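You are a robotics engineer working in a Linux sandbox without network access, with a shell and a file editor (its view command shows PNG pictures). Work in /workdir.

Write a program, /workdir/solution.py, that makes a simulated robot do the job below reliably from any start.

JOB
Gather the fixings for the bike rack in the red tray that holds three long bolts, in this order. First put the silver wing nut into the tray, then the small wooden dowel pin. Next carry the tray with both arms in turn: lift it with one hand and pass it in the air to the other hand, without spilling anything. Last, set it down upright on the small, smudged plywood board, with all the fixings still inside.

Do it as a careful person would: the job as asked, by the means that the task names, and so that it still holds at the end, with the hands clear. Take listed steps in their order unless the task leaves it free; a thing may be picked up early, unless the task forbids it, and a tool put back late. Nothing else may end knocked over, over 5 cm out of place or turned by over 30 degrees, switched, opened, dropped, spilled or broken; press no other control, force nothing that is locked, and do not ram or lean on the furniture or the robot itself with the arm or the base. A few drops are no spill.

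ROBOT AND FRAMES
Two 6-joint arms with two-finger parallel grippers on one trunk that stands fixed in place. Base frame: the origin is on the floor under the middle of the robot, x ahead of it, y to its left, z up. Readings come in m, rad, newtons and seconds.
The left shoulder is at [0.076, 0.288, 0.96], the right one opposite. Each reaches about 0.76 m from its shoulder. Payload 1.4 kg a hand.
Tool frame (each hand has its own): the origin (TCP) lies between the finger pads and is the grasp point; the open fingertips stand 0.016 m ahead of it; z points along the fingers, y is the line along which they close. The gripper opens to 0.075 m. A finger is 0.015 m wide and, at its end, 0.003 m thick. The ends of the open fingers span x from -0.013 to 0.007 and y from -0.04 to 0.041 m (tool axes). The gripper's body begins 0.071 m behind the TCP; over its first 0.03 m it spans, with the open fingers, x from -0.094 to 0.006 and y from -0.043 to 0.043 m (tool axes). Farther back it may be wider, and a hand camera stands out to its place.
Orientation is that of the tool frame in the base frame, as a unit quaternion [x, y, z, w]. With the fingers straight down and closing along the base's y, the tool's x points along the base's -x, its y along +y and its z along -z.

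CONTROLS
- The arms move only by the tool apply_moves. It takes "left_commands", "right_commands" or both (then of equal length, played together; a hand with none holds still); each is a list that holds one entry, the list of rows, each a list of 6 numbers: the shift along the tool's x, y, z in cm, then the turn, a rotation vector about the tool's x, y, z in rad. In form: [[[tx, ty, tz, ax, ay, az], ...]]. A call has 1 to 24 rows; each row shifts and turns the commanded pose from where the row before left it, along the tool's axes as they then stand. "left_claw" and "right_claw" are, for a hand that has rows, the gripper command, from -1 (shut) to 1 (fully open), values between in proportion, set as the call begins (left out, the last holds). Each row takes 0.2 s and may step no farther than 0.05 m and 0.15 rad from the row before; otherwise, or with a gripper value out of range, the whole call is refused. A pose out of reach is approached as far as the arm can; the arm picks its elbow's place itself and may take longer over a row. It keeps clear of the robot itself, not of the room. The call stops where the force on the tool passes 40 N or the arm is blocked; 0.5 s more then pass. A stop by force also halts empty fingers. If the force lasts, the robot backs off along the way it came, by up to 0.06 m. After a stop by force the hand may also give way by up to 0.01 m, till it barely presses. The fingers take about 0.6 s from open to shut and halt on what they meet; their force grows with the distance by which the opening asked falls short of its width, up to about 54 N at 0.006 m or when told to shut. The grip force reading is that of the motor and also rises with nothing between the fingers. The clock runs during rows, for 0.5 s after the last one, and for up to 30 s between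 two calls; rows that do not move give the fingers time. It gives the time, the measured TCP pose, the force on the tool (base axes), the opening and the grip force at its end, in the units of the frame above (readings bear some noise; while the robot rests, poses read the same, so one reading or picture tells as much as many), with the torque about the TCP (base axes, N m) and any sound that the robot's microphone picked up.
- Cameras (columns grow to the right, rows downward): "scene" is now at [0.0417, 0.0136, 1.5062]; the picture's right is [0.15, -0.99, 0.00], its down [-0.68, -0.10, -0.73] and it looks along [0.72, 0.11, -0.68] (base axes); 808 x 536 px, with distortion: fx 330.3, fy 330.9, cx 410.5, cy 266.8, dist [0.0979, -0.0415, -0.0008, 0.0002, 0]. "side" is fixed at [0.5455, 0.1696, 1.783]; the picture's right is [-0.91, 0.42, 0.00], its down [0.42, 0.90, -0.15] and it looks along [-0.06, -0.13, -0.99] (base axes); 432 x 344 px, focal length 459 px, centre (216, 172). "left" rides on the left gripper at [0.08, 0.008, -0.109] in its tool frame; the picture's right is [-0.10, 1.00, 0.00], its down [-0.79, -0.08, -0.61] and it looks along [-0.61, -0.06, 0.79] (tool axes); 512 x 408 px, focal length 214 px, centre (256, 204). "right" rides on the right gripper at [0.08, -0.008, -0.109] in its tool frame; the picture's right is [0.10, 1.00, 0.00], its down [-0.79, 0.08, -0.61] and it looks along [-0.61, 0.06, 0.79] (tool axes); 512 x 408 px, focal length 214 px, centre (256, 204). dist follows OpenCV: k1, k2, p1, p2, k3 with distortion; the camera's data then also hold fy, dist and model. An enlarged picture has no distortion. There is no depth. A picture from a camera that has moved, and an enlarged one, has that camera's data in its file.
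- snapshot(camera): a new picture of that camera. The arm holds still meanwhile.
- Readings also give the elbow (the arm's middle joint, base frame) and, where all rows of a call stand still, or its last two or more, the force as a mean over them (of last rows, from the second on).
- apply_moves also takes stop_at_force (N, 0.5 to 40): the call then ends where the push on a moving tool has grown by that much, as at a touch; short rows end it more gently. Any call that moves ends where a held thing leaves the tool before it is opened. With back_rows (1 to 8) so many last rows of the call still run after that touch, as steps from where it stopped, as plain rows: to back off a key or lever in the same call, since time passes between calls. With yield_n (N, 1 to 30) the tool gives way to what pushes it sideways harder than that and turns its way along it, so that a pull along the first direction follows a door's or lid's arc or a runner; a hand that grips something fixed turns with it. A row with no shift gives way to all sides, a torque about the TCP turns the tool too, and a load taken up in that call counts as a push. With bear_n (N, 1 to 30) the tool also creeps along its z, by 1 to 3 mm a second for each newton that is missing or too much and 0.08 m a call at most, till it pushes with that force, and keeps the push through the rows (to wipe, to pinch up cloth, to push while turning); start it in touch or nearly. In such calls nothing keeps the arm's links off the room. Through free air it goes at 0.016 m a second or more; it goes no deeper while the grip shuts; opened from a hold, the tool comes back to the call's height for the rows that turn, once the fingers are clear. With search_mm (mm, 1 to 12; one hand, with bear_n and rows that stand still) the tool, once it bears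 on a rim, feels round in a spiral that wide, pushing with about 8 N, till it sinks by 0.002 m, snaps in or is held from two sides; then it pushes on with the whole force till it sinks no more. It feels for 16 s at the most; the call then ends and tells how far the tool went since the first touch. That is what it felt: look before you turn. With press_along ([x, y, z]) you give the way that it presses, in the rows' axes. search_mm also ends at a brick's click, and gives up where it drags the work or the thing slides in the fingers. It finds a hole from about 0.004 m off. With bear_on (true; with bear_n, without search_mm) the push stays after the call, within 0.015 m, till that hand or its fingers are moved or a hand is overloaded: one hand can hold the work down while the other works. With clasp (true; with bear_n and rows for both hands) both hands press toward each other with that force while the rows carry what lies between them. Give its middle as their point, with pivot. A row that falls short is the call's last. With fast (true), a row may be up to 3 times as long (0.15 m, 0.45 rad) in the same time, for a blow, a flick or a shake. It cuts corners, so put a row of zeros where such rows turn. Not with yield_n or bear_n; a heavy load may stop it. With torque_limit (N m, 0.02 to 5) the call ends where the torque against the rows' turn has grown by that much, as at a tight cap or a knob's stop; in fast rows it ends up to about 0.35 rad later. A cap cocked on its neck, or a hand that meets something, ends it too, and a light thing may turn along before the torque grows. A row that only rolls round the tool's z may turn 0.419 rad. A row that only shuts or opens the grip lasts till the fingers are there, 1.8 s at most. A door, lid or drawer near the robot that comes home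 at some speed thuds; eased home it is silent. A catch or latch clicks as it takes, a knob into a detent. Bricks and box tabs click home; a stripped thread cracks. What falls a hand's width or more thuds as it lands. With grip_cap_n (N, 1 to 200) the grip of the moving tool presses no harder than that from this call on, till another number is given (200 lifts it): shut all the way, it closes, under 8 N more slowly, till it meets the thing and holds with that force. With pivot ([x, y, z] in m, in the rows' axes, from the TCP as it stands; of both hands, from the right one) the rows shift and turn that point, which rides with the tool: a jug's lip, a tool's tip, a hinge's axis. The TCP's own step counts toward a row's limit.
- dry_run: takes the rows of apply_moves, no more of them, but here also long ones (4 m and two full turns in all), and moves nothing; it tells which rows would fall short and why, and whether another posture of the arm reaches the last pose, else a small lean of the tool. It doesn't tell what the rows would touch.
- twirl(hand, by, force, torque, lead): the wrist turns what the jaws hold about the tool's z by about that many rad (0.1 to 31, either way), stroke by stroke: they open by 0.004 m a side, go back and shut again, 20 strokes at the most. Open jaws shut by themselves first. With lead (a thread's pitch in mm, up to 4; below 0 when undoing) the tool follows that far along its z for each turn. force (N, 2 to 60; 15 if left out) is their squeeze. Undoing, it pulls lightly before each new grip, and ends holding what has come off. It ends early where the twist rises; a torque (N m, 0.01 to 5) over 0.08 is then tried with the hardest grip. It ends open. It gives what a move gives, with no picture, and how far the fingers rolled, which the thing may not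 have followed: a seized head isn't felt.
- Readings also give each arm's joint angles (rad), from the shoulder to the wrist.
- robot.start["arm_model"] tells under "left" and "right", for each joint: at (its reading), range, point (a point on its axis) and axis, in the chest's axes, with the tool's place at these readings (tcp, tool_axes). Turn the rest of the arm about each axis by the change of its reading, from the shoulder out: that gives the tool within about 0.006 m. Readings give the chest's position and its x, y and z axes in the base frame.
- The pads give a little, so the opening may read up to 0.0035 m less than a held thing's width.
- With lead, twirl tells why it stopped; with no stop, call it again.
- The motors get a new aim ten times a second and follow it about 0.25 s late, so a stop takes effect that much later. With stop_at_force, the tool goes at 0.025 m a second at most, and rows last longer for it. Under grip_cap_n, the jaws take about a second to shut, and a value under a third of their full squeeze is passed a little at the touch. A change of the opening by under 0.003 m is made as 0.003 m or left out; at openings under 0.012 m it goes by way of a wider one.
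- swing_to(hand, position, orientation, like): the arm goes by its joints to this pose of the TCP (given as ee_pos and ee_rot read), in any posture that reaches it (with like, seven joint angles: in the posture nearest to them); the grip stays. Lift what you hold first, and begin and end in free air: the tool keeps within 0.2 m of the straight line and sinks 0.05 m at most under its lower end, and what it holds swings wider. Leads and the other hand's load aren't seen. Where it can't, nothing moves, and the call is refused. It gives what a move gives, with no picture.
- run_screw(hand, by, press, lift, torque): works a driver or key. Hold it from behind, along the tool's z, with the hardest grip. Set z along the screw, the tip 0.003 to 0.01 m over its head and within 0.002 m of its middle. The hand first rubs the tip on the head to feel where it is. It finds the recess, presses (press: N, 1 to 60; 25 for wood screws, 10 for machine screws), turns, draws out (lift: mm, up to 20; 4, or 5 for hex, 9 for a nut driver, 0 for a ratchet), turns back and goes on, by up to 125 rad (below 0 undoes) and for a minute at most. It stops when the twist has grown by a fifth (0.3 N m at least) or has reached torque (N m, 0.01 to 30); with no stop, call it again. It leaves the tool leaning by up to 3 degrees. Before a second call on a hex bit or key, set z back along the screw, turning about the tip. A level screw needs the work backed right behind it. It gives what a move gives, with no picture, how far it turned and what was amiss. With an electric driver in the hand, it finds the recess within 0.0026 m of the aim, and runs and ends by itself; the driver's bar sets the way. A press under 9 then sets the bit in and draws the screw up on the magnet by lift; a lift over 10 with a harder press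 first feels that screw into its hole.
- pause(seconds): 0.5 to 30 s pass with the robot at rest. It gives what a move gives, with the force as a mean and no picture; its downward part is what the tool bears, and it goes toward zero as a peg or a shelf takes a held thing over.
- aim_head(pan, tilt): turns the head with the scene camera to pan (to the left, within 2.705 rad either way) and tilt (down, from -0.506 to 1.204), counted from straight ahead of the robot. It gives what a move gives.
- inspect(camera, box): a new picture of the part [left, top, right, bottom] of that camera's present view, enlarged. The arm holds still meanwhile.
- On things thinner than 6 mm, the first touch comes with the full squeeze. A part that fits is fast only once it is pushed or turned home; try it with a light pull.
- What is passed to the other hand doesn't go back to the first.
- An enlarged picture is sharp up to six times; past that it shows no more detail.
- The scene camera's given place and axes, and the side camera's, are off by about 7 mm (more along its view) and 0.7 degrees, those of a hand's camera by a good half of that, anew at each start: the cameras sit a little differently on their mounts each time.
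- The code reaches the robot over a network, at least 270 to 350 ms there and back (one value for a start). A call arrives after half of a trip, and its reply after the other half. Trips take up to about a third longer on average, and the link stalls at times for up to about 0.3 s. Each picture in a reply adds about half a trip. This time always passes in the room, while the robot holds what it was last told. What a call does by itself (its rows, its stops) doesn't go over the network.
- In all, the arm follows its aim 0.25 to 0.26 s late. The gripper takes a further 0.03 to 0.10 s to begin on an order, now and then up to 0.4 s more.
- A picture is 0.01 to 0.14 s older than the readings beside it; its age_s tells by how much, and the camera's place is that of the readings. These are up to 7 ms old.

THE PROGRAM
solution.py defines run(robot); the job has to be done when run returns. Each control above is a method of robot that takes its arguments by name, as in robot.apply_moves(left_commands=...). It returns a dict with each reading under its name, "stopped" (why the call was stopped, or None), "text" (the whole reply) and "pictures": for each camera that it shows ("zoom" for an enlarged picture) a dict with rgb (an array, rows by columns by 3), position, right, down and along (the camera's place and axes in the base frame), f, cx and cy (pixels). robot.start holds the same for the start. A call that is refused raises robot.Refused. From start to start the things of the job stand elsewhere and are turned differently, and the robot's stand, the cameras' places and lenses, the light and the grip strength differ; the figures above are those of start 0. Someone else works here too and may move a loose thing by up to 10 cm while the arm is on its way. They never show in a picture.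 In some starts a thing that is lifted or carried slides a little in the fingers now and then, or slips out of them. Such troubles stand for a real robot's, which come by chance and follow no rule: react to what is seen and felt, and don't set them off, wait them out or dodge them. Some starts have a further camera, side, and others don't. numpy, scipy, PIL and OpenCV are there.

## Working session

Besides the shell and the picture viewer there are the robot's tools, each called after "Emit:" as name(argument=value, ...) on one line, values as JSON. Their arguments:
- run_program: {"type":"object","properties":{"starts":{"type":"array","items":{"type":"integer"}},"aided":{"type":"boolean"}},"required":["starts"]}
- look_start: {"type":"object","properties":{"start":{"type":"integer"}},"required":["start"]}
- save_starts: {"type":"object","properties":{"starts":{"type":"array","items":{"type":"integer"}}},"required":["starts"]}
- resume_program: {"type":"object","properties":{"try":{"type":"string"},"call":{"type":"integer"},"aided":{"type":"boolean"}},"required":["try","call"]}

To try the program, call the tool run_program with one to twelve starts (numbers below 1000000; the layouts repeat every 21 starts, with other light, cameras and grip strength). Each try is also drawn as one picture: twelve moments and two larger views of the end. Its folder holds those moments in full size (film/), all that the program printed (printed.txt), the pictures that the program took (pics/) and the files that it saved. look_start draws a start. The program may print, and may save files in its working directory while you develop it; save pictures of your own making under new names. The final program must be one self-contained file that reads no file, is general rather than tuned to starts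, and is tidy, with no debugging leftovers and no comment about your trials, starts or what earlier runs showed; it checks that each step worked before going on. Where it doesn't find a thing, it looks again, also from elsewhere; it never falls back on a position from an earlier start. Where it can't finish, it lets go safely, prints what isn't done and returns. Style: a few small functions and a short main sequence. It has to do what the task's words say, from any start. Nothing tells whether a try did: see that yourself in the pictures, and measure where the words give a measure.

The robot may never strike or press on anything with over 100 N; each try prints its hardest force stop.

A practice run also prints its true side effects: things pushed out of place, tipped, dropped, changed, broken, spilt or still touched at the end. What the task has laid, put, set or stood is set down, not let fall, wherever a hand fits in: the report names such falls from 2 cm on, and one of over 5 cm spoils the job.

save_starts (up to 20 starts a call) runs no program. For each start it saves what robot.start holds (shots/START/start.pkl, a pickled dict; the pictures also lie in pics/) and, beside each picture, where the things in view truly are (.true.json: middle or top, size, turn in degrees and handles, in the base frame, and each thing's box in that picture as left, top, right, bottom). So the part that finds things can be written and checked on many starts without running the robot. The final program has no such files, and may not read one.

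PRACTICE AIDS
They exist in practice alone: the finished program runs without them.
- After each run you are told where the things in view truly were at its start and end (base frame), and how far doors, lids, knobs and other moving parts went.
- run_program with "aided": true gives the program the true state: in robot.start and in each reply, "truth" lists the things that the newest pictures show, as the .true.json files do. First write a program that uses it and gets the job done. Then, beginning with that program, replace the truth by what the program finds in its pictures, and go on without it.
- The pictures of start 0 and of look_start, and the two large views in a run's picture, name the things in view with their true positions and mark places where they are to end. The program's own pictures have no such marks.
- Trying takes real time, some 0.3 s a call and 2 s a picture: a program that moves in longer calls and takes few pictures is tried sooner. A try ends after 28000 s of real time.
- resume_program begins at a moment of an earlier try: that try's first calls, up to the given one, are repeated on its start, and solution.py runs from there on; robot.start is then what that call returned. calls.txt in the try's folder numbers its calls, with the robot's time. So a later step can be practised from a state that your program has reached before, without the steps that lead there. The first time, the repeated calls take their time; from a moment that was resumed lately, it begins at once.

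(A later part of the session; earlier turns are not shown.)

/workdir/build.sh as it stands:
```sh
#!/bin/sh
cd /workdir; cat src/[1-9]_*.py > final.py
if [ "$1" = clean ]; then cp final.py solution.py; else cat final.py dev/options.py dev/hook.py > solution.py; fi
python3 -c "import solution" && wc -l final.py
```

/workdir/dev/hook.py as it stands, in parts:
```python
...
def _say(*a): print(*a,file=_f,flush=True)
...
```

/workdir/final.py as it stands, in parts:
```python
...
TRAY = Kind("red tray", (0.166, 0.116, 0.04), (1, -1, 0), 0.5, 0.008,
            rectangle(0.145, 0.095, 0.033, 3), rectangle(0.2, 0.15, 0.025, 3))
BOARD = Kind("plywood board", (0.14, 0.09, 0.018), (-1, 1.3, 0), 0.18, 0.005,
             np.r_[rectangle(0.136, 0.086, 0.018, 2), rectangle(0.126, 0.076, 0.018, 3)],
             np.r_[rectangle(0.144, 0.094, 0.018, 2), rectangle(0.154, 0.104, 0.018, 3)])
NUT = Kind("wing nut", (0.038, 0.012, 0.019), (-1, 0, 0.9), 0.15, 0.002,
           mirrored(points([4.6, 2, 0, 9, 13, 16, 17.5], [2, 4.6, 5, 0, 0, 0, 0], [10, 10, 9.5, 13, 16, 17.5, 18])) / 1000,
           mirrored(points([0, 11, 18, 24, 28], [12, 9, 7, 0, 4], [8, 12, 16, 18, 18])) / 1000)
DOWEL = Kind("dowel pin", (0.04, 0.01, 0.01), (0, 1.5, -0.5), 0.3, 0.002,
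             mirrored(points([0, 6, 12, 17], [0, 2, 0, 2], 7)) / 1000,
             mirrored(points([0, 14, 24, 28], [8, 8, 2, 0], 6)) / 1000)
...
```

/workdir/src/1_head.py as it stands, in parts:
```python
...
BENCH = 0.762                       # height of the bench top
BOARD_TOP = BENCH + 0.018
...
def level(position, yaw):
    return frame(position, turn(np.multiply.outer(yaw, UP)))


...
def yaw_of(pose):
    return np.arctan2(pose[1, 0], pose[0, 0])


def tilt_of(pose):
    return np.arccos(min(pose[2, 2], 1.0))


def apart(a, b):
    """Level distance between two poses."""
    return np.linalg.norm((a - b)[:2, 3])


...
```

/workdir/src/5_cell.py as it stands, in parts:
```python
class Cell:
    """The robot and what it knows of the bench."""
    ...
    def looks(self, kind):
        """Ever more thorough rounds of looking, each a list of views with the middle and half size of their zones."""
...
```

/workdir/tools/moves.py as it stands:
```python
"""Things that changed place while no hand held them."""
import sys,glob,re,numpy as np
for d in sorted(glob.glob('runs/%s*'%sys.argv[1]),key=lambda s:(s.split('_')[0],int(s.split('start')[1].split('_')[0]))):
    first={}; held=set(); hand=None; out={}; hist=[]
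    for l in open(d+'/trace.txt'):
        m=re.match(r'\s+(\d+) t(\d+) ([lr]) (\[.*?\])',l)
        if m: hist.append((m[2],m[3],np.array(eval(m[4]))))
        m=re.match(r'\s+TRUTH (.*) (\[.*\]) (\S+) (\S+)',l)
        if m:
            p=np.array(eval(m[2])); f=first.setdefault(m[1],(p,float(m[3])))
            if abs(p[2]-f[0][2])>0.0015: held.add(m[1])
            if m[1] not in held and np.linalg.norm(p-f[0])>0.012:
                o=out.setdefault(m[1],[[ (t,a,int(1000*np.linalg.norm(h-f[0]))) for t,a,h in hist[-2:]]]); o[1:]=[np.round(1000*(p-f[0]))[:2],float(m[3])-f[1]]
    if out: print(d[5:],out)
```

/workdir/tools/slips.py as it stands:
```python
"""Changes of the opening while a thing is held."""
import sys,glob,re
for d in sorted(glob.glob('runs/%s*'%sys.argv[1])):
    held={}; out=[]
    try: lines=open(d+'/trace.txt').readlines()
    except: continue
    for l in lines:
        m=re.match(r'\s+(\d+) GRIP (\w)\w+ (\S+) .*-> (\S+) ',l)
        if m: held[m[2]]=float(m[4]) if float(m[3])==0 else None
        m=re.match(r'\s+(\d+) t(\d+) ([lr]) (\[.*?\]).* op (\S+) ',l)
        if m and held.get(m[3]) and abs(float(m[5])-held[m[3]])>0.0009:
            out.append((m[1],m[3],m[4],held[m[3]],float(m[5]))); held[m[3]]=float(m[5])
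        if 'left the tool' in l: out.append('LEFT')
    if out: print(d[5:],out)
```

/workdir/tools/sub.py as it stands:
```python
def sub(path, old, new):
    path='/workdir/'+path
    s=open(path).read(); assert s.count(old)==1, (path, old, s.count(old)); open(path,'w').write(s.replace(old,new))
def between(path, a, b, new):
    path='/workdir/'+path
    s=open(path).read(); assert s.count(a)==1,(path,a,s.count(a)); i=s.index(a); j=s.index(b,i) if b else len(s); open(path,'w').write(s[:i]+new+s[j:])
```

```bash
cd /workdir; for s in 21 22 27 31; do echo == $s; sed -n '/FAKE tilt/,$p' runs/021_start$s/trace.txt | grep "FIT\|ALIGN\|PLAN\|!!\|TRUTH bolt" | head -9 | cut -c1-150; grep -B22 "FAKE tilt" runs/021_start$s/trace.txt | grep "TRUTH bolt" | tail -1; done; grep -B22 -A4 "left the tool" runs/021_start27/trace.txt | cut -c1-170 | grep -v "TRUTH [wd]"
```

```text
== 21
  FIT #14 share 0.73 at [567.2, -68.7, 775.7] yaw 44.7 tilt [-8.1, 7.4] moved [-13.8, 2.5, 13.7] [-7.4, -8.2, -0.6]
  PLAN plan_lift right 1.6 [0.514, -0.118, 0.796] y-45 l34 r10
  FIT #15 share 0.57 at [56.3, 88.4, 102.0] yaw 83.4 tilt [-23.3, 7.8] moved [-3.6, 16.1, -7.4] [-3.6, -9.5, -2.3]
  ALIGN right [2.4, -18.5, -6.9] [5.9, 8.3, -2.2]
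  PLAN plan_lift right 1.6 [0.514, -0.118, 0.796] y-45 l34 r10
  FIT #16 share 0.74 at [49.7, 72.6, 83.4] yaw 86.2 tilt [-28.8, 11.2] moved [0.9, -1.1, -2.9] [2.8, -4.2, 1.0]
!! SETBACK the tray isn't where it was
  FIT #17 share 0.71 at [566.9, -68.7, 776.1] yaw 44.7 tilt [-8.1, 7.5] moved [-13.9, 2.7, 14.1] [-7.5, -8.2, -0.7]
  PLAN plan_lift right 1.6 [0.514, -0.118, 0.796] y-45 l34 r10
      TRUTH bolt tray [0.577, -0.055, 0.793] -136.0 13
== 22
  FIT #14 share 0.91 at [565.8, -139.0, 786.9] yaw 42.8 tilt [0.5, 0.1] moved [-23.0, 1.3, 24.9] [-0.2, 0.5, -1.0]
  PLAN plan_lift right 0.0 [0.513, -0.194, 0.814] y-47 l34 r10
  FIT #15 share 0.61 at [71.8, 61.7, 107.0] yaw 81.8 tilt [-31.2, 12.5] moved [0.7, -8.2, 5.5] [1.2, -0.9, -2.7]
  ALIGN right [-0.1, 3.3, 2.4] [2.6, -1.1, -1.4]
  PLAN plan_lift right 0.0 [0.513, -0.194, 0.814] y-47 l34 r10
  FIT #16 share 0.80 at [58.0, 71.5, 83.2] yaw 84.3 tilt [-31.4, 9.8] moved [0.7, -0.1, -1.3] [0.2, -0.3, 0.1]
  ALIGN right [1.5, 1.7, 1.6] [2.8, -1.0, -1.1]
      TRUTH bolt tray [0.57, -0.142, 0.805] 43.0 4
      TRUTH bolt tray [0.567, -0.143, 0.805] 43.0 3
      TRUTH bolt tray [0.57, -0.141, 0.8] 43.0 0
== 27
  FIT #14 share 0.80 at [587.0, -74.6, 776.9] yaw 124.8 tilt [3.4, 7.5] moved [-13.6, 3.7, 14.9] [-7.7, 3.1, -4.6]
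  PLAN plan_lift right 3.5 [0.652, -0.135, 0.796] y35 l46 r10
  FIT #15 share 0.47 at [86.5, 74.7, 71.8] yaw 79.0 tilt [-44.1, 13.0] moved [-9.3, 4.6, -7.5] [1.4, 6.6, -3.1]
  ALIGN right [-8.1, -15.3, -17.7] [6.2, -3.3, -2.3]
  PLAN plan_lift right 4.9 [0.644, -0.141, 0.796] y35 l52 r10
  FIT #16 share 0.52 at [82.4, 68.2, 66.7] yaw 82.1 tilt [-45.5, 9.9] moved [-0.8, -1.4, 3.4] [-0.2, 1.7, 0.1]
  ALIGN right [-14.3, -17.8, -15.7] [7.0, -4.8, -2.6]
      TRUTH bolt tray [0.6, -0.069, 0.798] 128.0 7
      TRUTH bolt tray [0.597, -0.07, 0.799] 128.0 8
      TRUTH bolt tray [0.605, -0.07, 0.794] 125.0 9
== 31
  FIT #14 share 0.77 at [655.6, -152.0, 772.4] yaw 128.2 tilt [8.6, 8.0] moved [-13.3, 2.5, 10.4] [-8.5, 8.3, -6.2]
  PLAN plan_lift right inf [0.719, -0.137, 0.796] y128 l29 r10
!! SETBACK the tray is out of reach
  FIT #15 share 0.77 at [655.6, -152.0, 772.4] yaw 128.2 tilt [8.6, 8.0] moved [-13.2, 2.5, 10.4] [-8.5, 8.3, -6.2]
  PLAN plan_lift right inf [0.719, -0.137, 0.796] y128 l29 r10
!! SETBACK the tray is out of reach
  FIT #16 share 0.77 at [655.5, -152.0, 772.4] yaw 128.2 tilt [8.6, 8.0] moved [-13.3, 2.5, 10.4] [-8.5, 8.3, -6.2]
  PLAN plan_lift right inf [0.719, -0.137, 0.796] y128 l29 r10
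!! SETBACK the tray is out of reach
      TRUTH bolt tray [0.64, -0.156, 0.793] -52.0 13
  138 t176 r [0.645, -0.143, 0.812] y35 l52 r10 err [-2.9, 0.2, -5.7] [0.3, 0.5, -0.1] room 0.18 op 0.0324 F [-6.5, -2.3, 0.2]
  139 t177 r [0.644, -0.142, 0.8] y35 l52 r10 err [0.5, 1.1, 6.9] [0.1, -0.4, -0.4] room 0.20 op 0.0324 F [1.9, -0.5, 1.6]
  140 t178 r [0.644, -0.142, 0.801] y35 l52 r10 err [0.8, 1.0, -2.7] [0.1, 0.3, -0.0] room 0.20 op 0.0324 F [-1.0, -0.2, 1.8]
  141 t179 r [0.644, -0.141, 0.796] y35 l52 r10 err [0.1, -0.6, -0.5] [-0.2, -0.1, 0.4] room 0.20 op 0.0324 F [2.7, 0.2, 0.9]
  CREEP right to 0 ends at -0.5
      TRUTH bolt tray [0.6, -0.069, 0.798] 128.0 7
  142 GRIP right 0.0 {'squeeze': 200} -> 0.0024 55.1
  143 t182 r [0.645, -0.143, 0.799] y35 l52 r9 err [-0.1, -0.6, -5.3] [-0.1, -0.0, -0.1] room 0.20 op 0.0024 F [2.6, 1.4, -2.0]
      TRUTH bolt tray [0.597, -0.07, 0.799] 128.0 8
  144 t183 r [0.645, -0.143, 0.8] y35 l52 r9 err [-2.6, -0.0, -5.4] [-0.3, 0.7, 0.1] room 0.20 op 0.0024 F [3.1, -1.0, -2.5]
      TRUTH bolt tray [0.595, -0.071, 0.8] 128.0 8
  145 t184 r [0.645, -0.143, 0.8] y35 l52 r9 err [-4.3, -1.5, -5.3] [-0.5, 1.4, 0.2] room 0.19 op 0.0024 F [2.8, 1.0, -1.8]
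      TRUTH bolt tray [0.596, -0.071, 0.801] 127.0 8
  146 t185 r [0.645, -0.143, 0.801] y35 l52 r9 err [-3.3, -1.9, -5.2] [-0.5, 1.2, -0.2] room 0.19 op 0.0024 F [-1.9, -1.0, -1.9]
      TRUTH bolt tray [0.6, -0.07, 0.803] 128.0 7
  147 t186 r [0.645, -0.143, 0.802] y35 l52 r9 err [0.1, -0.8, -3.3] [-0.2, 0.2, -0.0] room 0.19 op 0.0024 F [2.5, 0.5, -2.7]
  148 t187 r [0.646, -0.143, 0.804] y35 l52 r9 err [-0.1, -0.5, -5.8] [-0.1, 0.0, -0.1] room 0.19 op 0.0024 F [5.3, 2.0, -3.9]
      TRUTH bolt tray [0.599, -0.07, 0.806] 128.0 7
  149 t188 r [0.646, -0.143, 0.805] y35 l52 r9 err [-0.8, -0.5, -2.3] [-0.2, 0.0, 0.2] room 0.19 op 0.0024 F [6.3, 1.1, -4.1]
      TRUTH bolt tray [0.598, -0.07, 0.812] 128.0 7
  150 t189 r [0.646, -0.144, 0.808] y35 l52 r9 err [-1.9, -0.3, -0.6] [0.1, 0.3, 0.0] room 0.18 op 0.0024 F [8.7, 1.5, -5.2]
      TRUTH bolt tray [0.6, -0.069, 0.794] 128.0 9
   TEXT apply_moves stopped in row 1 (right hand): the held thing left the tool; the commanded pose is now the measured one stopped in row 1 (right hand): the held thing 
  152 GRIP left 0.0325 {} -> 0.0325 0.0
  153 GRIP right 0.032 {} -> 0.0319 0.0
  154 t194 r [0.667, -0.124, 0.851] y37 l46 r6 err [-0.5, 0.1, -3.1] [-0.0, 0.3, -0.1] room 0.16 op 0.0319 F [-5.6, -1.3, -2.2]
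  155 t195 r [0.667, -0.124, 0.854] y37 l46 r6 err [0.6, 0.3, 0.9] [0.0, 0.0, -0.1] room 0.15 op 0.0319 F [-4.4, -0.2, -1.0]
```

```bash
cd /workdir; cat > /tmp/e.py <<'E'
from sub import *
C='src/5_cell.py'
between(C,"        base = BOARD_TOP if self.receiver","    def looks(",'''        if tilt_of(tray) < 0.08:
            base = BOARD_TOP if BOARD in self.place and apart(tray, self.place[BOARD]) < 0.07 else BENCH
            ray = (tray - view.pose)[:3, 3]
            tray = level(tray[:3, 3] + ray * (base - tray[2, 3]) / ray[2], yaw_of(tray))
        self.place[TRAY] = tray

''')
E
cd tools; PYTHONPATH=. python3 /tmp/e.py; cd ..; cat > dev/options.py <<'E'


DEV_HELD=False; FAKE_BOARD=False; FAKE_SLIP={}; SKIP_GATHER=False; FAKE_RELAY=False; FAKE_TILT=False
E
./build.sh; grep -h "FIT" runs/02*/trace.txt runs/018*/trace.txt | grep "share [01]" | awk '$8+0>700 && $8+0<790' | sed 's/.*tilt \[\(.*\), \(.*\)\] moved.*/\1 \2/' | awk '{print int(sqrt($1*$1+$2*$2))}' | sort -n | uniq -c | tr '\n' ';'
```

```text
1021 final.py
     68 0;     70 1;      2 8;      2 10;      6 11;
```

Emit:
run_program(starts=[63,64,65,66,67,68,69,70,71,72,73], aided=true)

```text
start 63: the program ran to its end; ended at 353 s after 272 calls; force stops 0; side effects: none; picture: runs/022_start63/film.png
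truly, at the start (base frame, m): wing nut middle [0.604, 0.082, 0.772], turned 129.0 degrees; bolt tray middle [0.587, 0.252, 0.782], turned -117.0 degrees; dowel pin middle [0.549, 0.029, 0.767], turned 102.0 degrees; rough plywood blank middle [0.628, -0.113, 0.771], turned -136.0 degrees; long bolt middle [0.561, 0.262, 0.773], turned -117.0 degrees; long bolt middle [0.588, 0.254, 0.773], turned 63.0 degrees; long bolt middle [0.611, 0.237, 0.773], turned -117.0 degrees
truly, at the end (base frame, m): wing nut middle [0.625, -0.101, 0.793], turned 157.0 degrees; bolt tray middle [0.636, -0.114, 0.8], turned -137.0 degrees; dowel pin middle [0.662, -0.105, 0.794], turned 141.0 degrees; rough plywood blank middle [0.628, -0.113, 0.771], turned -136.0 degrees
truly, parts that move: bench cupboard door turns from 0 (shut) to 105 (open) degrees: 0 at the start, 0 to 0 on the way, 0 at the end
Done.

start 64: the program ran to its end; ended at 402 s after 305 calls; force stops 0; side effects: none; picture: runs/022_start64/film.png
truly, at the start (base frame, m): wing nut middle [0.535, -0.02, 0.772], turned 59.0 degrees; bolt tray middle [0.56, 0.191, 0.782], turned 67.0 degrees; dowel pin middle [0.423, 0.243, 0.767], turned 57.0 degrees; rough plywood blank middle [0.594, -0.179, 0.771], turned -136.0 degrees; long bolt middle [0.535, 0.204, 0.773], turned 67.0 degrees; long bolt middle [0.559, 0.189, 0.773], turned -113.0 degrees; long bolt middle [0.587, 0.182, 0.773], turned 67.0 degrees
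truly, at the end (base frame, m): wing nut middle [0.571, -0.173, 0.793], turned -100.0 degrees; bolt tray middle [0.6, -0.178, 0.8], turned 43.0 degrees; dowel pin middle [0.63, -0.173, 0.795], turned -34.0 degrees; rough plywood blank middle [0.594, -0.179, 0.771], turned -136.0 degrees; plywood strip middle [0.665, 0.583, 0.784], turned -90.0 degrees; plywood strip middle [0.665, 0.584, 0.769], turned -90.0 degrees
truly, parts that move: bench cupboard door turns from 0 (shut) to 105 (open) degrees: 0 at the start, 0 to 0 on the way, 0 at the end; top bench drawer slides from 0 (shut) to 400 (open) mm: 0 at the start, 0 to 0 on the way, 0 at the end
Done.

start 65: the program ran to its end; ended at 445 s after 325 calls; force stops 0; side effects: none; picture: runs/022_start65/film.png
truly, at the start (base frame, m): wing nut middle [0.567, 0.032, 0.772], turned 12.0 degrees; bolt tray middle [0.674, 0.163, 0.782], turned -97.0 degrees; dowel pin middle [0.55, 0.241, 0.767], turned 32.0 degrees; rough plywood blank middle [0.543, -0.076, 0.771], turned -3.0 degrees; long bolt middle [0.646, 0.164, 0.773], turned -97.0 degrees; long bolt middle [0.674, 0.165, 0.773], turned 83.0 degrees; long bolt middle [0.702, 0.157, 0.773], turned -97.0 degrees
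truly, at the end (base frame, m): wing nut middle [0.565, -0.054, 0.793], turned -75.0 degrees; bolt tray middle [0.548, -0.074, 0.8], turned -163.0 degrees; dowel pin middle [0.564, -0.077, 0.798], turned -74.0 degrees; rough plywood blank middle [0.543, -0.076, 0.771], turned -3.0 degrees
truly, parts that move: top bench drawer slides from 0 (shut) to 400 (open) mm: 0 at the start, 0 to 0 on the way, 0 at the end; bench cupboard door turns from 0 (shut) to 105 (open) degrees: 0 at the start, 0 to 0 on the way, 0 at the end
Setback: the left hand missed the wing nut
Done.

start 66: the program ran to its end; ended at 361 s after 287 calls; force stops 0; side effects: none; picture: runs/022_start66/film.png
truly, at the start (base frame, m): wing nut middle [0.545, -0.044, 0.772], turned -48.0 degrees; bolt tray middle [0.629, 0.117, 0.782], turned -95.0 degrees; dowel pin middle [0.459, -0.017, 0.767], turned -15.0 degrees; rough plywood blank middle [0.509, -0.27, 0.771], turned -71.0 degrees; long bolt middle [0.601, 0.117, 0.773], turned -95.0 degrees; long bolt middle [0.629, 0.119, 0.773], turned 85.0 degrees; long bolt middle [0.657, 0.112, 0.773], turned -95.0 degrees
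truly, at the end (base frame, m): wing nut middle [0.49, -0.25, 0.793], turned 29.0 degrees; bolt tray middle [0.509, -0.269, 0.8], turned -70.0 degrees; dowel pin middle [0.515, -0.245, 0.798], turned 29.0 degrees; rough plywood blank middle [0.509, -0.27, 0.771], turned -71.0 degrees; long bolt middle [0.478, -0.283, 0.791], turned -75.0 degrees; long bolt middle [0.51, -0.267, 0.791], turned 102.0 degrees; long bolt middle [0.534, -0.263, 0.791], turned -72.0 degrees
truly, parts that move: bench cupboard door turns from 0 (shut) to 105 (open) degrees: 0 at the start, 0 to 0 on the way, 0 at the end
Done.

start 67: the program ran to its end; ended at 397 s after 279 calls; force stops 0; side effects: none; picture: runs/022_start67/film.png
truly, at the start (base frame, m): wing nut middle [0.537, -0.03, 0.772], turned 125.0 degrees; bolt tray middle [0.583, 0.14, 0.782], turned 101.0 degrees; dowel pin middle [0.486, 0.16, 0.767], turned 62.0 degrees; rough plywood blank middle [0.496, -0.163, 0.771], turned -8.0 degrees; long bolt middle [0.555, 0.137, 0.773], turned 101.0 degrees; long bolt middle [0.584, 0.137, 0.773], turned -79.0 degrees; long bolt middle [0.61, 0.148, 0.773], turned 101.0 degrees
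truly, at the end (base frame, m): wing nut middle [0.508, -0.159, 0.795], turned 179.0 degrees; bolt tray middle [0.489, -0.161, 0.8], turned 171.0 degrees; dowel pin middle [0.488, -0.16, 0.795], turned -114.0 degrees; rough plywood blank middle [0.496, -0.163, 0.771], turned -8.0 degrees; long bolt middle [0.48, -0.193, 0.791], turned 165.0 degrees; long bolt middle [0.485, -0.171, 0.791], turned -23.0 degrees
truly, parts that move: bench cupboard door turns from 0 (shut) to 105 (open) degrees: 0 at the start, 0 to 0 on the way, 0 at the end
Done.

start 68: the program ran to its end; ended at 427 s after 339 calls; force stops 0; side effects: none; picture: runs/022_start68/film.png
truly, at the start (base frame, m): wing nut middle [0.456, 0.103, 0.772], turned 95.0 degrees; bolt tray middle [0.597, 0.149, 0.782], turned -172.0 degrees; dowel pin middle [0.461, 0.305, 0.767], turned 133.0 degrees; rough plywood blank middle [0.583, -0.113, 0.771], turned -50.0 degrees; long bolt middle [0.591, 0.176, 0.773], turned -172.0 degrees; long bolt middle [0.599, 0.149, 0.773], turned 8.0 degrees; long bolt middle [0.599, 0.121, 0.773], turned -172.0 degrees
truly, at the end (base frame, m): wing nut middle [0.563, -0.093, 0.793], turned 124.0 degrees; bolt tray middle [0.581, -0.108, 0.8], turned 131.0 degrees; dowel pin middle [0.546, -0.091, 0.789], turned 130.0 degrees; rough plywood blank middle [0.583, -0.113, 0.771], turned -50.0 degrees
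truly, parts that move: bench cupboard door turns from 0 (shut) to 105 (open) degrees: 0 at the start, 0 to 0 on the way, 0 at the end; top bench drawer slides from 0 (shut) to 400 (open) mm: 0 at the start, 0 to 0 on the way, 0 at the end
Setback: the red tray slipped out of the left hand
Done.

start 69: the program ran to its end; ended at 369 s after 283 calls; force stops 0; side effects: none; picture: runs/022_start69/film.png
truly, at the start (base frame, m): wing nut middle [0.533, 0.016, 0.772], turned 109.0 degrees; bolt tray middle [0.581, 0.208, 0.782], turned 50.0 degrees; dowel pin middle [0.457, 0.164, 0.767], turned -132.0 degrees; rough plywood blank middle [0.568, -0.145, 0.771], turned 160.0 degrees; long bolt middle [0.561, 0.228, 0.773], turned 50.0 degrees; long bolt middle [0.579, 0.206, 0.773], turned -130.0 degrees; long bolt middle [0.604, 0.192, 0.773], turned 50.0 degrees
truly, at the end (base frame, m): wing nut middle [0.559, -0.163, 0.789], turned 137.0 degrees; bolt tray middle [0.569, -0.144, 0.8], turned 140.0 degrees; dowel pin middle [0.585, -0.156, 0.795], turned 62.0 degrees; rough plywood blank middle [0.568, -0.145, 0.771], turned 160.0 degrees
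truly, parts that move: bench cupboard door turns from 0 (shut) to 105 (open) degrees: 0 at the start, 0 to 0 on the way, 0 at the end
Done.

start 70: the program ran to its end; ended at 412 s after 292 calls; force stops 0; side effects: none; picture: runs/022_start70/film.png
truly, at the start (base frame, m): wing nut middle [0.397, 0.062, 0.772], turned -68.0 degrees; bolt tray middle [0.548, 0.168, 0.782], turned -26.0 degrees; dowel pin middle [0.401, 0.177, 0.767], turned -32.0 degrees; rough plywood blank middle [0.494, -0.114, 0.771], turned 148.0 degrees; long bolt middle [0.538, 0.142, 0.773], turned -26.0 degrees; long bolt middle [0.546, 0.169, 0.773], turned 154.0 degrees; long bolt middle [0.563, 0.192, 0.773], turned -26.0 degrees
truly, at the end (base frame, m): wing nut middle [0.468, -0.091, 0.793], turned -37.0 degrees; bolt tray middle [0.499, -0.115, 0.8], turned -33.0 degrees; dowel pin middle [0.473, -0.115, 0.789], turned -33.0 degrees; rough plywood blank middle [0.494, -0.114, 0.771], turned 148.0 degrees; plywood strip middle [0.665, 0.641, 0.784], turned -90.0 degrees; plywood strip middle [0.665, 0.642, 0.769], turned -90.0 degrees
truly, parts that move: bench cupboard door turns from 0 (shut) to 105 (open) degrees: 0 at the start, 0 to 0 on the way, 0 at the end; top bench drawer slides from 0 (shut) to 400 (open) mm: 0 at the start, 0 to 0 on the way, 0 at the end
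Setback: the wing nut is no longer where it was
Done.

start 71: the program ran to its end; ended at 335 s after 253 calls; force stops 0; side effects: none; picture: runs/022_start71/film.png
truly, at the start (base frame, m): wing nut middle [0.464, 0.092, 0.772], turned 157.0 degrees; bolt tray middle [0.483, 0.217, 0.782], turned 177.0 degrees; dowel pin middle [0.553, 0.048, 0.767], turned 121.0 degrees; rough plywood blank middle [0.557, -0.278, 0.771], turned 47.0 degrees; long bolt middle [0.479, 0.189, 0.773], turned 177.0 degrees; long bolt middle [0.485, 0.217, 0.773], turned -3.0 degrees; long bolt middle [0.482, 0.245, 0.773], turned 177.0 degrees
truly, at the end (base frame, m): wing nut middle [0.59, -0.275, 0.793], turned -17.0 degrees; bolt tray middle [0.557, -0.275, 0.8], turned 47.0 degrees; dowel pin middle [0.57, -0.25, 0.789], turned 41.0 degrees; rough plywood blank middle [0.557, -0.278, 0.771], turned 47.0 degrees; long bolt middle [0.537, -0.252, 0.791], turned 45.0 degrees; long bolt middle [0.585, -0.298, 0.791], turned 38.0 degrees; long bolt middle [0.558, -0.28, 0.791], turned -139.0 degrees
truly, parts that move: bench cupboard door turns from 0 (shut) to 105 (open) degrees: 0 at the start, 0 to 0 on the way, 0 at the end; top bench drawer slides from 0 (shut) to 400 (open) mm: 0 at the start, 0 to 0 on the way, 0 at the end
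Done.

start 72: the program ran to its end; ended at 403 s after 314 calls; force stops 0; side effects: none; picture: runs/022_start72/film.png
truly, at the start (base frame, m): wing nut middle [0.549, 0.133, 0.772], turned 110.0 degrees; bolt tray middle [0.66, 0.236, 0.782], turned 176.0 degrees; dowel pin middle [0.49, 0.228, 0.767], turned -67.0 degrees; rough plywood blank middle [0.63, -0.046, 0.771], turned -110.0 degrees; long bolt middle [0.662, 0.236, 0.773], turned -4.0 degrees; long bolt middle [0.656, 0.208, 0.773], turned 176.0 degrees; long bolt middle [0.66, 0.264, 0.773], turned 176.0 degrees
truly, at the end (base frame, m): wing nut middle [0.653, -0.039, 0.793], turned 74.0 degrees; bolt tray middle [0.635, -0.049, 0.8], turned 69.0 degrees; dowel pin middle [0.624, -0.025, 0.789], turned -112.0 degrees; rough plywood blank middle [0.63, -0.046, 0.771], turned -110.0 degrees
truly, parts that move: bench cupboard door turns from 0 (shut) to 105 (open) degrees: 0 at the start, 0 to 0 on the way, 0 at the end; top bench drawer slides from 0 (shut) to 400 (open) mm: 0 at the start, 0 to 0 on the way, 0 at the end
Done.

start 73: the program ran to its end; ended at 371 s after 267 calls; force stops 0; side effects: none; picture: runs/022_start73/film.png
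truly, at the start (base frame, m): wing nut middle [0.46, -0.036, 0.772], turned -16.0 degrees; bolt tray middle [0.562, 0.147, 0.782], turned 0.0 degrees; dowel pin middle [0.439, 0.25, 0.767], turned 74.0 degrees; rough plywood blank middle [0.574, -0.201, 0.771], turned -51.0 degrees; long bolt middle [0.564, 0.119, 0.773], turned 0.0 degrees; long bolt middle [0.565, 0.175, 0.773], turned 0.0 degrees; long bolt middle [0.56, 0.147, 0.773], turned 180.0 degrees; pencil middle [0.68, 0.15, 0.766], turned -78.0 degrees
truly, at the end (base frame, m): wing nut middle [0.588, -0.188, 0.793], turned -43.0 degrees; bolt tray middle [0.575, -0.198, 0.8], turned -51.0 degrees; dowel pin middle [0.557, -0.19, 0.789], turned -50.0 degrees; rough plywood blank middle [0.574, -0.201, 0.771], turned -51.0 degrees; long bolt middle [0.555, -0.22, 0.791], turned -37.0 degrees
truly, parts that move: bench cupboard door turns from 0 (shut) to 105 (open) degrees: 0 at the start, 0 to 0 on the way, 0 at the end
Done.
```

```bash
cd /workdir; python3 tools/moves.py 022_ | cut -c1-200; python3 tools/slips.py 022_ | cut -c1-200; grep -B32 "missed the wing" runs/022_start65/trace.txt | grep -v "TRUTH [bdr]" | cut -c1-150 | sed 's/ room.*op/ op/'; grep -B6 -A1 "left the tool" runs/022_start68/trace.txt | grep "TRUTH bolt\| t[0-9]" | cut -c1-150
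```

```text
022_start65 {'wing nut': [[('51', 'l', 57), ('52', 'l', 57)], array([ 70., -28.]), -16.0]}
022_start70 {'wing nut': [[('46', 'l', 98), ('48', 'l', 98)], array([ 65., -65.]), 0.0]}
022_start68 [('171', 'l', '[0.576, 0.209, 0.804]', 0.0024, 0.0039), ('172', 'l', '[0.576, 0.209, 0.806]', 0.0039, 0.0024), ('176', 'l', '[0.575, 0.217, 0.855]', 0.0024, 0.0037), 'LEFT']
  FIT #2 share 0.87 at [42.4, -42.7, 108.4] yaw 89.0 tilt [-34.4, 2.4] moved [-3.9, -22.9, 7.5] [2.3, 2.1, -0.8]
  ALIGN left [-10.1, 19.2, 4.5] [2.1, -2.3, 0.6]
  PLAN plan_release left 14.2 [0.646, 0.169, 0.785] y-16 l39 r-11
  18 t40 l [0.651, 0.187, 0.875] y-16 l39 r-11 err [3.2, -5.1, 4.5] [0.1, -0.3, 0.3] op 0.0752 F [5.0, -1.5, 2.0]
  19 t41 l [0.651, 0.187, 0.875] y-16 l39 r-11 err [-1.7, 2.0, -9.4] [0.2, 1.0, -0.0] op 0.0752 F [6.5, -1.9, 1.0]
  20 t42 l [0.651, 0.187, 0.875] y-16 l39 r-11 err [-2.1, 1.1, -6.8] [0.0, 1.0, 0.1] op 0.0752 F [9.3, -2.1, -0.9]
  21 GRIP left 0.032 {} -> 0.0324 0.1
  PLAN plan_pick left 1.6 [0.552, 0.05, 0.778] y10 l34 r0
  22 t46 l [0.552, 0.05, 0.868] y10 l34 r0 err [1.3, -0.6, 0.4] [0.2, 0.3, -0.6] op 0.0324 F [1.2, 0.2, -1.3]
  SEARCH #3 wing nut 0.90 [554.7, 58.3, 762.0] yaw 12
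  SIGHT wing nut 0.045 at [558.7, 58.8, 762.0] yaw 6 line [-0.93 -0.17  1.  ]
  PLAN plan_pick left 1.4 [0.553, 0.059, 0.779] y6 l30 r-4
  24 t48 l [0.553, 0.065, 0.869] y6 l30 r-4 err [-1.0, -0.6, 3.0] [-0.2, -0.5, 0.8] op 0.0324 F [12.1, -7.5, 0.6]
  25 GRIP left 0.032 {} -> 0.0324 0.0
  26 t51 l [0.553, 0.062, 0.819] y6 l30 r-4 err [3.9, -3.9, 15.5] [-0.8, -1.3, -0.4] op 0.0324 F [2.5, -2.8, 1.6]
  27 t52 l [0.553, 0.062, 0.819] y6 l30 r-4 err [-0.6, 0.7, -1.4] [-0.0, 0.2, -0.3] op 0.0324 F [3.5, -1.3, 1.3]
  SEARCH #4 wing nut 0.98 [550.7, 58.8, 762.0] yaw 2
  SIGHT wing nut 0.025 at [557.2, 57.8, 762.0] yaw 12 line [-1.29  0.03  1.  ]
      TRUTH wing nut [0.627, 0.009, 0.772] 1.0 0
  29 t54 l [0.552, 0.06, 0.812] y6 l30 r-4 err [-0.0, 1.6, 0.4] [0.1, 0.2, -0.1] op 0.0324 F [0.2, -0.8, 2.0]
      TRUTH wing nut [0.641, 0.004, 0.772] 4.0 0
  30 t55 l [0.552, 0.06, 0.806] y6 l30 r-4 err [-1.6, 1.3, -5.7] [-0.1, 0.1, 0.1] op 0.0324 F [5.0, -1.8, -0.5]
  31 t56 l [0.552, 0.059, 0.795] y6 l30 r-4 err [-1.7, 1.9, 0.9] [0.3, 0.2, 0.1] op 0.0324 F [-9.4, 6.1, 1.6]
  32 t58 l [0.552, 0.059, 0.789] y6 l30 r-4 err [-0.9, 1.6, 0.6] [0.3, 0.5, 0.1] op 0.0324 F [-5.4, 4.4, 1.2]
  33 t59 l [0.552, 0.058, 0.784] y6 l30 r-4 err [3.9, -1.2, 3.7] [-0.5, -1.1, -0.0] op 0.0324 F [4.5, -3.1, 1.0]
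  34 t60 l [0.552, 0.058, 0.782] y6 l30 r-4 err [1.8, -0.2, 1.0] [-0.2, -0.4, -0.0] op 0.0324 F [-4.6, 3.4, 1.8]
  35 t61 l [0.552, 0.058, 0.777] y6 l30 r-4 err [1.1, -0.0, 4.0] [-0.0, -0.1, 0.0] op 0.0324 F [-5.0, 3.8, 2.6]
  36 t62 l [0.552, 0.058, 0.775] y6 l30 r-4 err [0.7, -0.2, 5.7] [0.1, -0.2, -0.0] op 0.0324 F [0.5, 0.2, 4.5]
  37 t63 l [0.552, 0.058, 0.774] y6 l30 r-4 err [0.8, -0.2, 5.4] [0.3, -0.4, -0.0] op 0.0324 F [-6.6, 4.1, 6.2]
  38 t64 l [0.553, 0.057, 0.788] y6 l30 r-4 err [0.3, 0.4, -7.5] [-0.0, -0.1, 0.1] op 0.0324 F [-3.5, 2.5, 4.8]
  CREEP left to -25 ends at 0.6
  39 GRIP left 0.0 {'squeeze': 20} -> 0.0 34.6
!! SETBACK the left hand missed the wing nut
      TRUTH bolt tray [0.598, 0.174, 0.782] -170.0 0
  176 t232 l [0.575, 0.217, 0.855] y8 l34 r-9 err [2.8, -0.1, 7.0] [-0.6, -1.5, -0.1] room 0.68 op 0.0037 F [0.4, -0.3, -3.4]
```

Emit:
run_program(starts=[74,75,76,77,78,79,80,81,82,83], aided=true)

```text
start 74: the program ran to its end; ended at 476 s after 346 calls; force stops 0; side effects: none; picture: runs/023_start74/film.png
truly, at the start (base frame, m): wing nut middle [0.543, 0.11, 0.772], turned 65.0 degrees; bolt tray middle [0.525, 0.307, 0.782], turned -127.0 degrees; dowel pin middle [0.505, 0.082, 0.767], turned 81.0 degrees; rough plywood blank middle [0.492, -0.063, 0.771], turned 27.0 degrees; long bolt middle [0.501, 0.322, 0.773], turned -127.0 degrees; long bolt middle [0.527, 0.309, 0.773], turned 53.0 degrees; long bolt middle [0.546, 0.288, 0.773], turned -127.0 degrees
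truly, at the end (base frame, m): wing nut middle [0.468, -0.054, 0.793], turned -26.0 degrees; bolt tray middle [0.492, -0.063, 0.8], turned -152.0 degrees; dowel pin middle [0.513, -0.055, 0.795], turned 127.0 degrees; rough plywood blank middle [0.492, -0.063, 0.771], turned 27.0 degrees; plywood strip middle [0.681, 0.546, 0.784], turned -90.0 degrees; plywood strip middle [0.681, 0.547, 0.769], turned -90.0 degrees
truly, parts that move: bench cupboard door turns from 0 (shut) to 105 (open) degrees: 0 at the start, 0 to 0 on the way, 0 at the end; top bench drawer slides from 0 (shut) to 400 (open) mm: 0 at the start, 0 to 0 on the way, 0 at the end
Setback: the left hand missed the wing nut
Done.

start 75: the program ran to its end; ended at 354 s after 273 calls; force stops 0; side effects: none; picture: runs/023_start75/film.png
truly, at the start (base frame, m): wing nut middle [0.543, -0.012, 0.772], turned 8.0 degrees; bolt tray middle [0.605, 0.214, 0.782], turned 95.0 degrees; dowel pin middle [0.465, 0.225, 0.767], turned -31.0 degrees; rough plywood blank middle [0.5, -0.274, 0.771], turned -143.0 degrees; long bolt middle [0.577, 0.214, 0.773], turned 95.0 degrees; long bolt middle [0.605, 0.211, 0.773], turned -85.0 degrees; long bolt middle [0.633, 0.219, 0.773], turned 95.0 degrees
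truly, at the end (base frame, m): wing nut middle [0.534, -0.281, 0.793], turned -43.0 degrees; bolt tray middle [0.507, -0.275, 0.8], turned 37.0 degrees; dowel pin middle [0.518, -0.25, 0.798], turned -51.0 degrees; rough plywood blank middle [0.5, -0.274, 0.771], turned -143.0 degrees; long bolt middle [0.532, -0.305, 0.791], turned 36.0 degrees; long bolt middle [0.507, -0.279, 0.791], turned -140.0 degrees; long bolt middle [0.494, -0.254, 0.791], turned 39.0 degrees
truly, parts that move: bench cupboard door turns from 0 (shut) to 105 (open) degrees: 0 at the start, 0 to 0 on the way, 0 at the end; top bench drawer slides from 0 (shut) to 400 (open) mm: 0 at the start, 0 to 0 on the way, 0 at the end
Done.

start 76: the program ran to its end; ended at 367 s after 258 calls; force stops 0; side effects: none; picture: runs/023_start76/film.png
truly, at the start (base frame, m): wing nut middle [0.407, 0.059, 0.772], turned 4.0 degrees; bolt tray middle [0.528, 0.351, 0.782], turned -75.0 degrees; dowel pin middle [0.426, 0.214, 0.767], turned 146.0 degrees; rough plywood blank middle [0.43, -0.123, 0.771], turned 78.0 degrees; long bolt middle [0.502, 0.341, 0.773], turned -75.0 degrees; long bolt middle [0.527, 0.353, 0.773], turned 105.0 degrees; long bolt middle [0.556, 0.356, 0.773], turned -75.0 degrees; pencil middle [0.68, 0.15, 0.766], turned -78.0 degrees
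truly, at the end (base frame, m): wing nut middle [0.444, -0.127, 0.793], turned -22.0 degrees; bolt tray middle [0.434, -0.125, 0.8], turned -103.0 degrees; dowel pin middle [0.431, -0.084, 0.798], turned 162.0 degrees; rough plywood blank middle [0.43, -0.123, 0.771], turned 78.0 degrees; plywood strip middle [0.665, 0.675, 0.784], turned -90.0 degrees; plywood strip middle [0.665, 0.676, 0.769], turned -90.0 degrees
truly, parts that move: top bench drawer slides from 0 (shut) to 400 (open) mm: 0 at the start, 0 to 0 on the way, 0 at the end; bench cupboard door turns from 0 (shut) to 105 (open) degrees: 0 at the start, 0 to 0 on the way, 0 at the end
Done.

start 77: the program ran to its end; ended at 391 s after 284 calls; force stops 0; side effects: none; picture: runs/023_start77/film.png
truly, at the start (base frame, m): wing nut middle [0.575, -0.058, 0.772], turned -55.0 degrees; bolt tray middle [0.528, 0.114, 0.782], turned 0.0 degrees; dowel pin middle [0.471, 0.2, 0.767], turned 159.0 degrees; rough plywood blank middle [0.636, -0.23, 0.771], turned -86.0 degrees; long bolt middle [0.53, 0.142, 0.773], turned 0.0 degrees; long bolt middle [0.53, 0.086, 0.773], turned 0.0 degrees; long bolt middle [0.526, 0.114, 0.773], turned 180.0 degrees
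truly, at the end (base frame, m): wing nut middle [0.653, -0.202, 0.794], turned 178.0 degrees; bolt tray middle [0.634, -0.227, 0.8], turned -73.0 degrees; dowel pin middle [0.613, -0.194, 0.789], turned 102.0 degrees; rough plywood blank middle [0.636, -0.23, 0.771], turned -86.0 degrees
truly, parts that move: bench cupboard door turns from 0 (shut) to 105 (open) degrees: 0 at the start, 0 to 0 on the way, 0 at the end; top bench drawer slides from 0 (shut) to 400 (open) mm: 0 at the start, 0 to 0 on the way, 0 at the end
Done.

start 78: the program ran to its end; ended at 455 s after 331 calls; force stops 0; side effects: none; picture: runs/023_start78/film.png
truly, at the start (base frame, m): wing nut middle [0.465, 0.072, 0.772], turned 63.0 degrees; bolt tray middle [0.58, 0.164, 0.782], turned -104.0 degrees; dowel pin middle [0.449, 0.222, 0.767], turned 73.0 degrees; rough plywood blank middle [0.533, -0.188, 0.771], turned -107.0 degrees; long bolt middle [0.552, 0.168, 0.773], turned -104.0 degrees; long bolt middle [0.581, 0.166, 0.773], turned 76.0 degrees; long bolt middle [0.607, 0.155, 0.773], turned -104.0 degrees
truly, at the end (base frame, m): wing nut middle [0.533, -0.16, 0.793], turned -171.0 degrees; bolt tray middle [0.54, -0.189, 0.8], turned -107.0 degrees; dowel pin middle [0.556, -0.172, 0.798], turned -12.0 degrees; rough plywood blank middle [0.533, -0.188, 0.771], turned -107.0 degrees; long bolt middle [0.508, -0.182, 0.791], turned -110.0 degrees; long bolt middle [0.537, -0.185, 0.791], turned 58.0 degrees
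truly, parts that move: bench cupboard door turns from 0 (shut) to 105 (open) degrees: 0 at the start, 0 to 0 on the way, 0 at the end; top bench drawer slides from 0 (shut) to 400 (open) mm: 0 at the start, 0 to 0 on the way, 0 at the end
Setback: the dowel pin is no longer where it was
Done.

start 79: the program ran to its end; ended at 362 s after 259 calls; force stops 0; side effects: none; picture: runs/023_start79/film.png
truly, at the start (base frame, m): wing nut middle [0.588, 0.138, 0.772], turned -124.0 degrees; bolt tray middle [0.579, 0.284, 0.782], turned -64.0 degrees; dowel pin middle [0.467, 0.234, 0.767], turned -83.0 degrees; rough plywood blank middle [0.586, -0.107, 0.771], turned 56.0 degrees; long bolt middle [0.555, 0.27, 0.773], turned -64.0 degrees; long bolt middle [0.578, 0.286, 0.773], turned 116.0 degrees; long bolt middle [0.605, 0.294, 0.773], turned -64.0 degrees
truly, at the end (base frame, m): wing nut middle [0.615, -0.104, 0.793], turned 131.0 degrees; bolt tray middle [0.591, -0.108, 0.8], turned -124.0 degrees; dowel pin middle [0.59, -0.086, 0.798], turned -55.0 degrees; rough plywood blank middle [0.586, -0.107, 0.771], turned 56.0 degrees
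truly, parts that move: top bench drawer slides from 0 (shut) to 400 (open) mm: 0 at the start, 0 to 0 on the way, 0 at the end; bench cupboard door turns from 0 (shut) to 105 (open) degrees: 0 at the start, 0 to 0 on the way, 0 at the end
Done.

start 80: the program ran to its end; ended at 415 s after 303 calls; force stops 0; side effects: none; picture: runs/023_start80/film.png
truly, at the start (base frame, m): wing nut middle [0.517, 0.092, 0.772], turned -70.0 degrees; bolt tray middle [0.664, 0.182, 0.782], turned -96.0 degrees; dowel pin middle [0.511, 0.21, 0.767], turned 1.0 degrees; rough plywood blank middle [0.658, -0.207, 0.771], turned 43.0 degrees; long bolt middle [0.636, 0.182, 0.773], turned -96.0 degrees; long bolt middle [0.664, 0.184, 0.773], turned 84.0 degrees
truly, at the end (base frame, m): wing nut middle [0.672, -0.19, 0.793], turned -49.0 degrees; bolt tray middle [0.663, -0.209, 0.8], turned -138.0 degrees; dowel pin middle [0.67, -0.203, 0.794], turned -40.0 degrees; rough plywood blank middle [0.658, -0.207, 0.771], turned 43.0 degrees
truly, parts that move: bench cupboard door turns from 0 (shut) to 105 (open) degrees: 0 at the start, 0 to 0 on the way, 0 at the end
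Done.

start 81: the program ran to its end; ended at 404 s after 303 calls; force stops 0; side effects: none; picture: runs/023_start81/film.png
truly, at the start (base frame, m): wing nut middle [0.485, -0.04, 0.772], turned -93.0 degrees; bolt tray middle [0.591, 0.16, 0.782], turned 121.0 degrees; dowel pin middle [0.439, 0.017, 0.767], turned -110.0 degrees; rough plywood blank middle [0.54, -0.323, 0.771], turned -30.0 degrees; long bolt middle [0.566, 0.148, 0.773], turned 121.0 degrees; long bolt middle [0.592, 0.158, 0.773], turned -59.0 degrees; long bolt middle [0.614, 0.176, 0.773], turned 121.0 degrees
truly, at the end (base frame, m): wing nut middle [0.555, -0.347, 0.794], turned -122.0 degrees; bolt tray middle [0.543, -0.323, 0.8], turned -14.0 degrees; dowel pin middle [0.577, -0.312, 0.798], turned 61.0 degrees; rough plywood blank middle [0.54, -0.323, 0.771], turned -30.0 degrees; long bolt middle [0.538, -0.357, 0.791], turned -22.0 degrees; long bolt middle [0.545, -0.32, 0.791], turned 163.0 degrees; long bolt middle [0.554, -0.294, 0.791], turned -17.0 degrees
truly, parts that move: bench cupboard door turns from 0 (shut) to 105 (open) degrees: 0 at the start, 0 to 0 on the way, 0 at the end
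Done.

start 82: the program ran to its end; ended at 391 s after 265 calls; force stops 0; side effects: none; picture: runs/023_start82/film.png
truly, at the start (base frame, m): wing nut middle [0.497, 0.273, 0.772], turned 99.0 degrees; bolt tray middle [0.592, 0.115, 0.782], turned -168.0 degrees; dowel pin middle [0.514, 0.364, 0.767], turned -14.0 degrees; rough plywood blank middle [0.648, -0.106, 0.771], turned -19.0 degrees; long bolt middle [0.584, 0.142, 0.773], turned -168.0 degrees; long bolt middle [0.594, 0.115, 0.773], turned 12.0 degrees; long bolt middle [0.595, 0.087, 0.773], turned -168.0 degrees
truly, at the end (base frame, m): wing nut middle [0.644, -0.084, 0.793], turned -14.0 degrees; bolt tray middle [0.653, -0.102, 0.8], turned 160.0 degrees; dowel pin middle [0.624, -0.112, 0.789], turned -22.0 degrees; rough plywood blank middle [0.648, -0.106, 0.771], turned -19.0 degrees
truly, parts that move: top bench drawer slides from 0 (shut) to 400 (open) mm: 0 at the start, 0 to 0 on the way, 0 at the end; bench cupboard door turns from 0 (shut) to 105 (open) degrees: 0 at the start, 0 to 0 on the way, 0 at the end
Done.

start 83: the program ran to its end; ended at 407 s after 286 calls; force stops 0; side effects: none; picture: runs/023_start83/film.png
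truly, at the start (base frame, m): wing nut middle [0.536, 0.082, 0.772], turned -27.0 degrees; bolt tray middle [0.448, 0.343, 0.782], turned 67.0 degrees; dowel pin middle [0.503, 0.177, 0.767], turned -147.0 degrees; rough plywood blank middle [0.425, -0.151, 0.771], turned -100.0 degrees; long bolt middle [0.423, 0.356, 0.773], turned 67.0 degrees; long bolt middle [0.447, 0.341, 0.773], turned -113.0 degrees; long bolt middle [0.475, 0.334, 0.773], turned 67.0 degrees
truly, at the end (base frame, m): wing nut middle [0.412, -0.173, 0.793], turned 76.0 degrees; bolt tray middle [0.434, -0.153, 0.8], turned 78.0 degrees; dowel pin middle [0.434, -0.174, 0.794], turned -178.0 degrees; rough plywood blank middle [0.425, -0.151, 0.771], turned -100.0 degrees; long bolt middle [0.407, -0.144, 0.791], turned 78.0 degrees; long bolt middle [0.427, -0.158, 0.791], turned -105.0 degrees; long bolt middle [0.462, -0.156, 0.791], turned 79.0 degrees; plywood strip middle [0.665, 0.612, 0.784], turned -90.0 degrees; plywood strip middle [0.665, 0.613, 0.769], turned -90.0 degrees
truly, parts that move: top bench drawer slides from 0 (shut) to 400 (open) mm: 0 at the start, 0 to 0 on the way, 0 at the end; bench cupboard door turns from 0 (shut) to 105 (open) degrees: 0 at the start, 0 to 0 on the way, 0 at the end
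Done.
```

```bash
cd /workdir; python3 tools/moves.py 023_ | cut -c1-200; python3 tools/slips.py 023_ | cut -c1-200; grep -B24 "missed the wing" runs/023_start74/trace.txt | grep "TRUTH w\|SIGHT\|CREEP\|GRIP"| cut -c1-150; cat >> dev/hook.py <<'E'
if FAKE_BLIND:
    _looks=Cell.looks
    def looks(c,kind):
        for i,views in enumerate(_looks(c,kind)):
            if kind in (NUT,DOWEL) and getattr(c,'_finding',0) and i<(FAKE_BLIND if kind is NUT else 2): _say('  FAKE blind round',i); continue
            yield views
    Cell.looks=looks; _find=Cell.find
    def find(c,kind):
        c._finding=1
        try: return _find(c,kind)
        finally: c._finding=0
    Cell.find=find
E
cat > dev/options.py <<'E'


DEV_HELD=False; FAKE_BOARD=False; FAKE_SLIP={}; SKIP_GATHER=False; FAKE_RELAY=True; FAKE_TILT=False; FAKE_BLIND=0
E
./build.sh
```

```text
023_start74 {'wing nut': [[('48', 'l', 98), ('50', 'l', 48)], array([ 36., -52.]), -26.0]}
023_start78 {'dowel pin': [[('149', 'l', 52), ('150', 'l', 52)], array([ 38., -46.]), -5.0]}
023_start77 [('78', 'l', '[0.519, 0.126, 0.776]', 0.0133, 0.0117)]
023_start82 [('178', 'l', '[0.577, 0.182, 0.815]', 0.0024, 0.0092), ('179', 'l', '[0.576, 0.188, 0.851]', 0.0092, 0.0019)]
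  SIGHT wing nut 0.045 at [543.1, 104.3, 762.0] yaw 66 line [-0.52 -0.44  1.  ]
  25 GRIP left 0.032 {} -> 0.0321 0.0
  SIGHT wing nut 0.025 at [541.8, 104.1, 762.0] yaw 63 line [-0.6 -0.6  1. ]
      TRUTH wing nut [0.581, 0.054, 0.772] 59.0 0
  CREEP left to -25 ends at -1.8
  38 GRIP left 0.0 {'squeeze': 20} -> 0.0 38.7
1021 final.py
```

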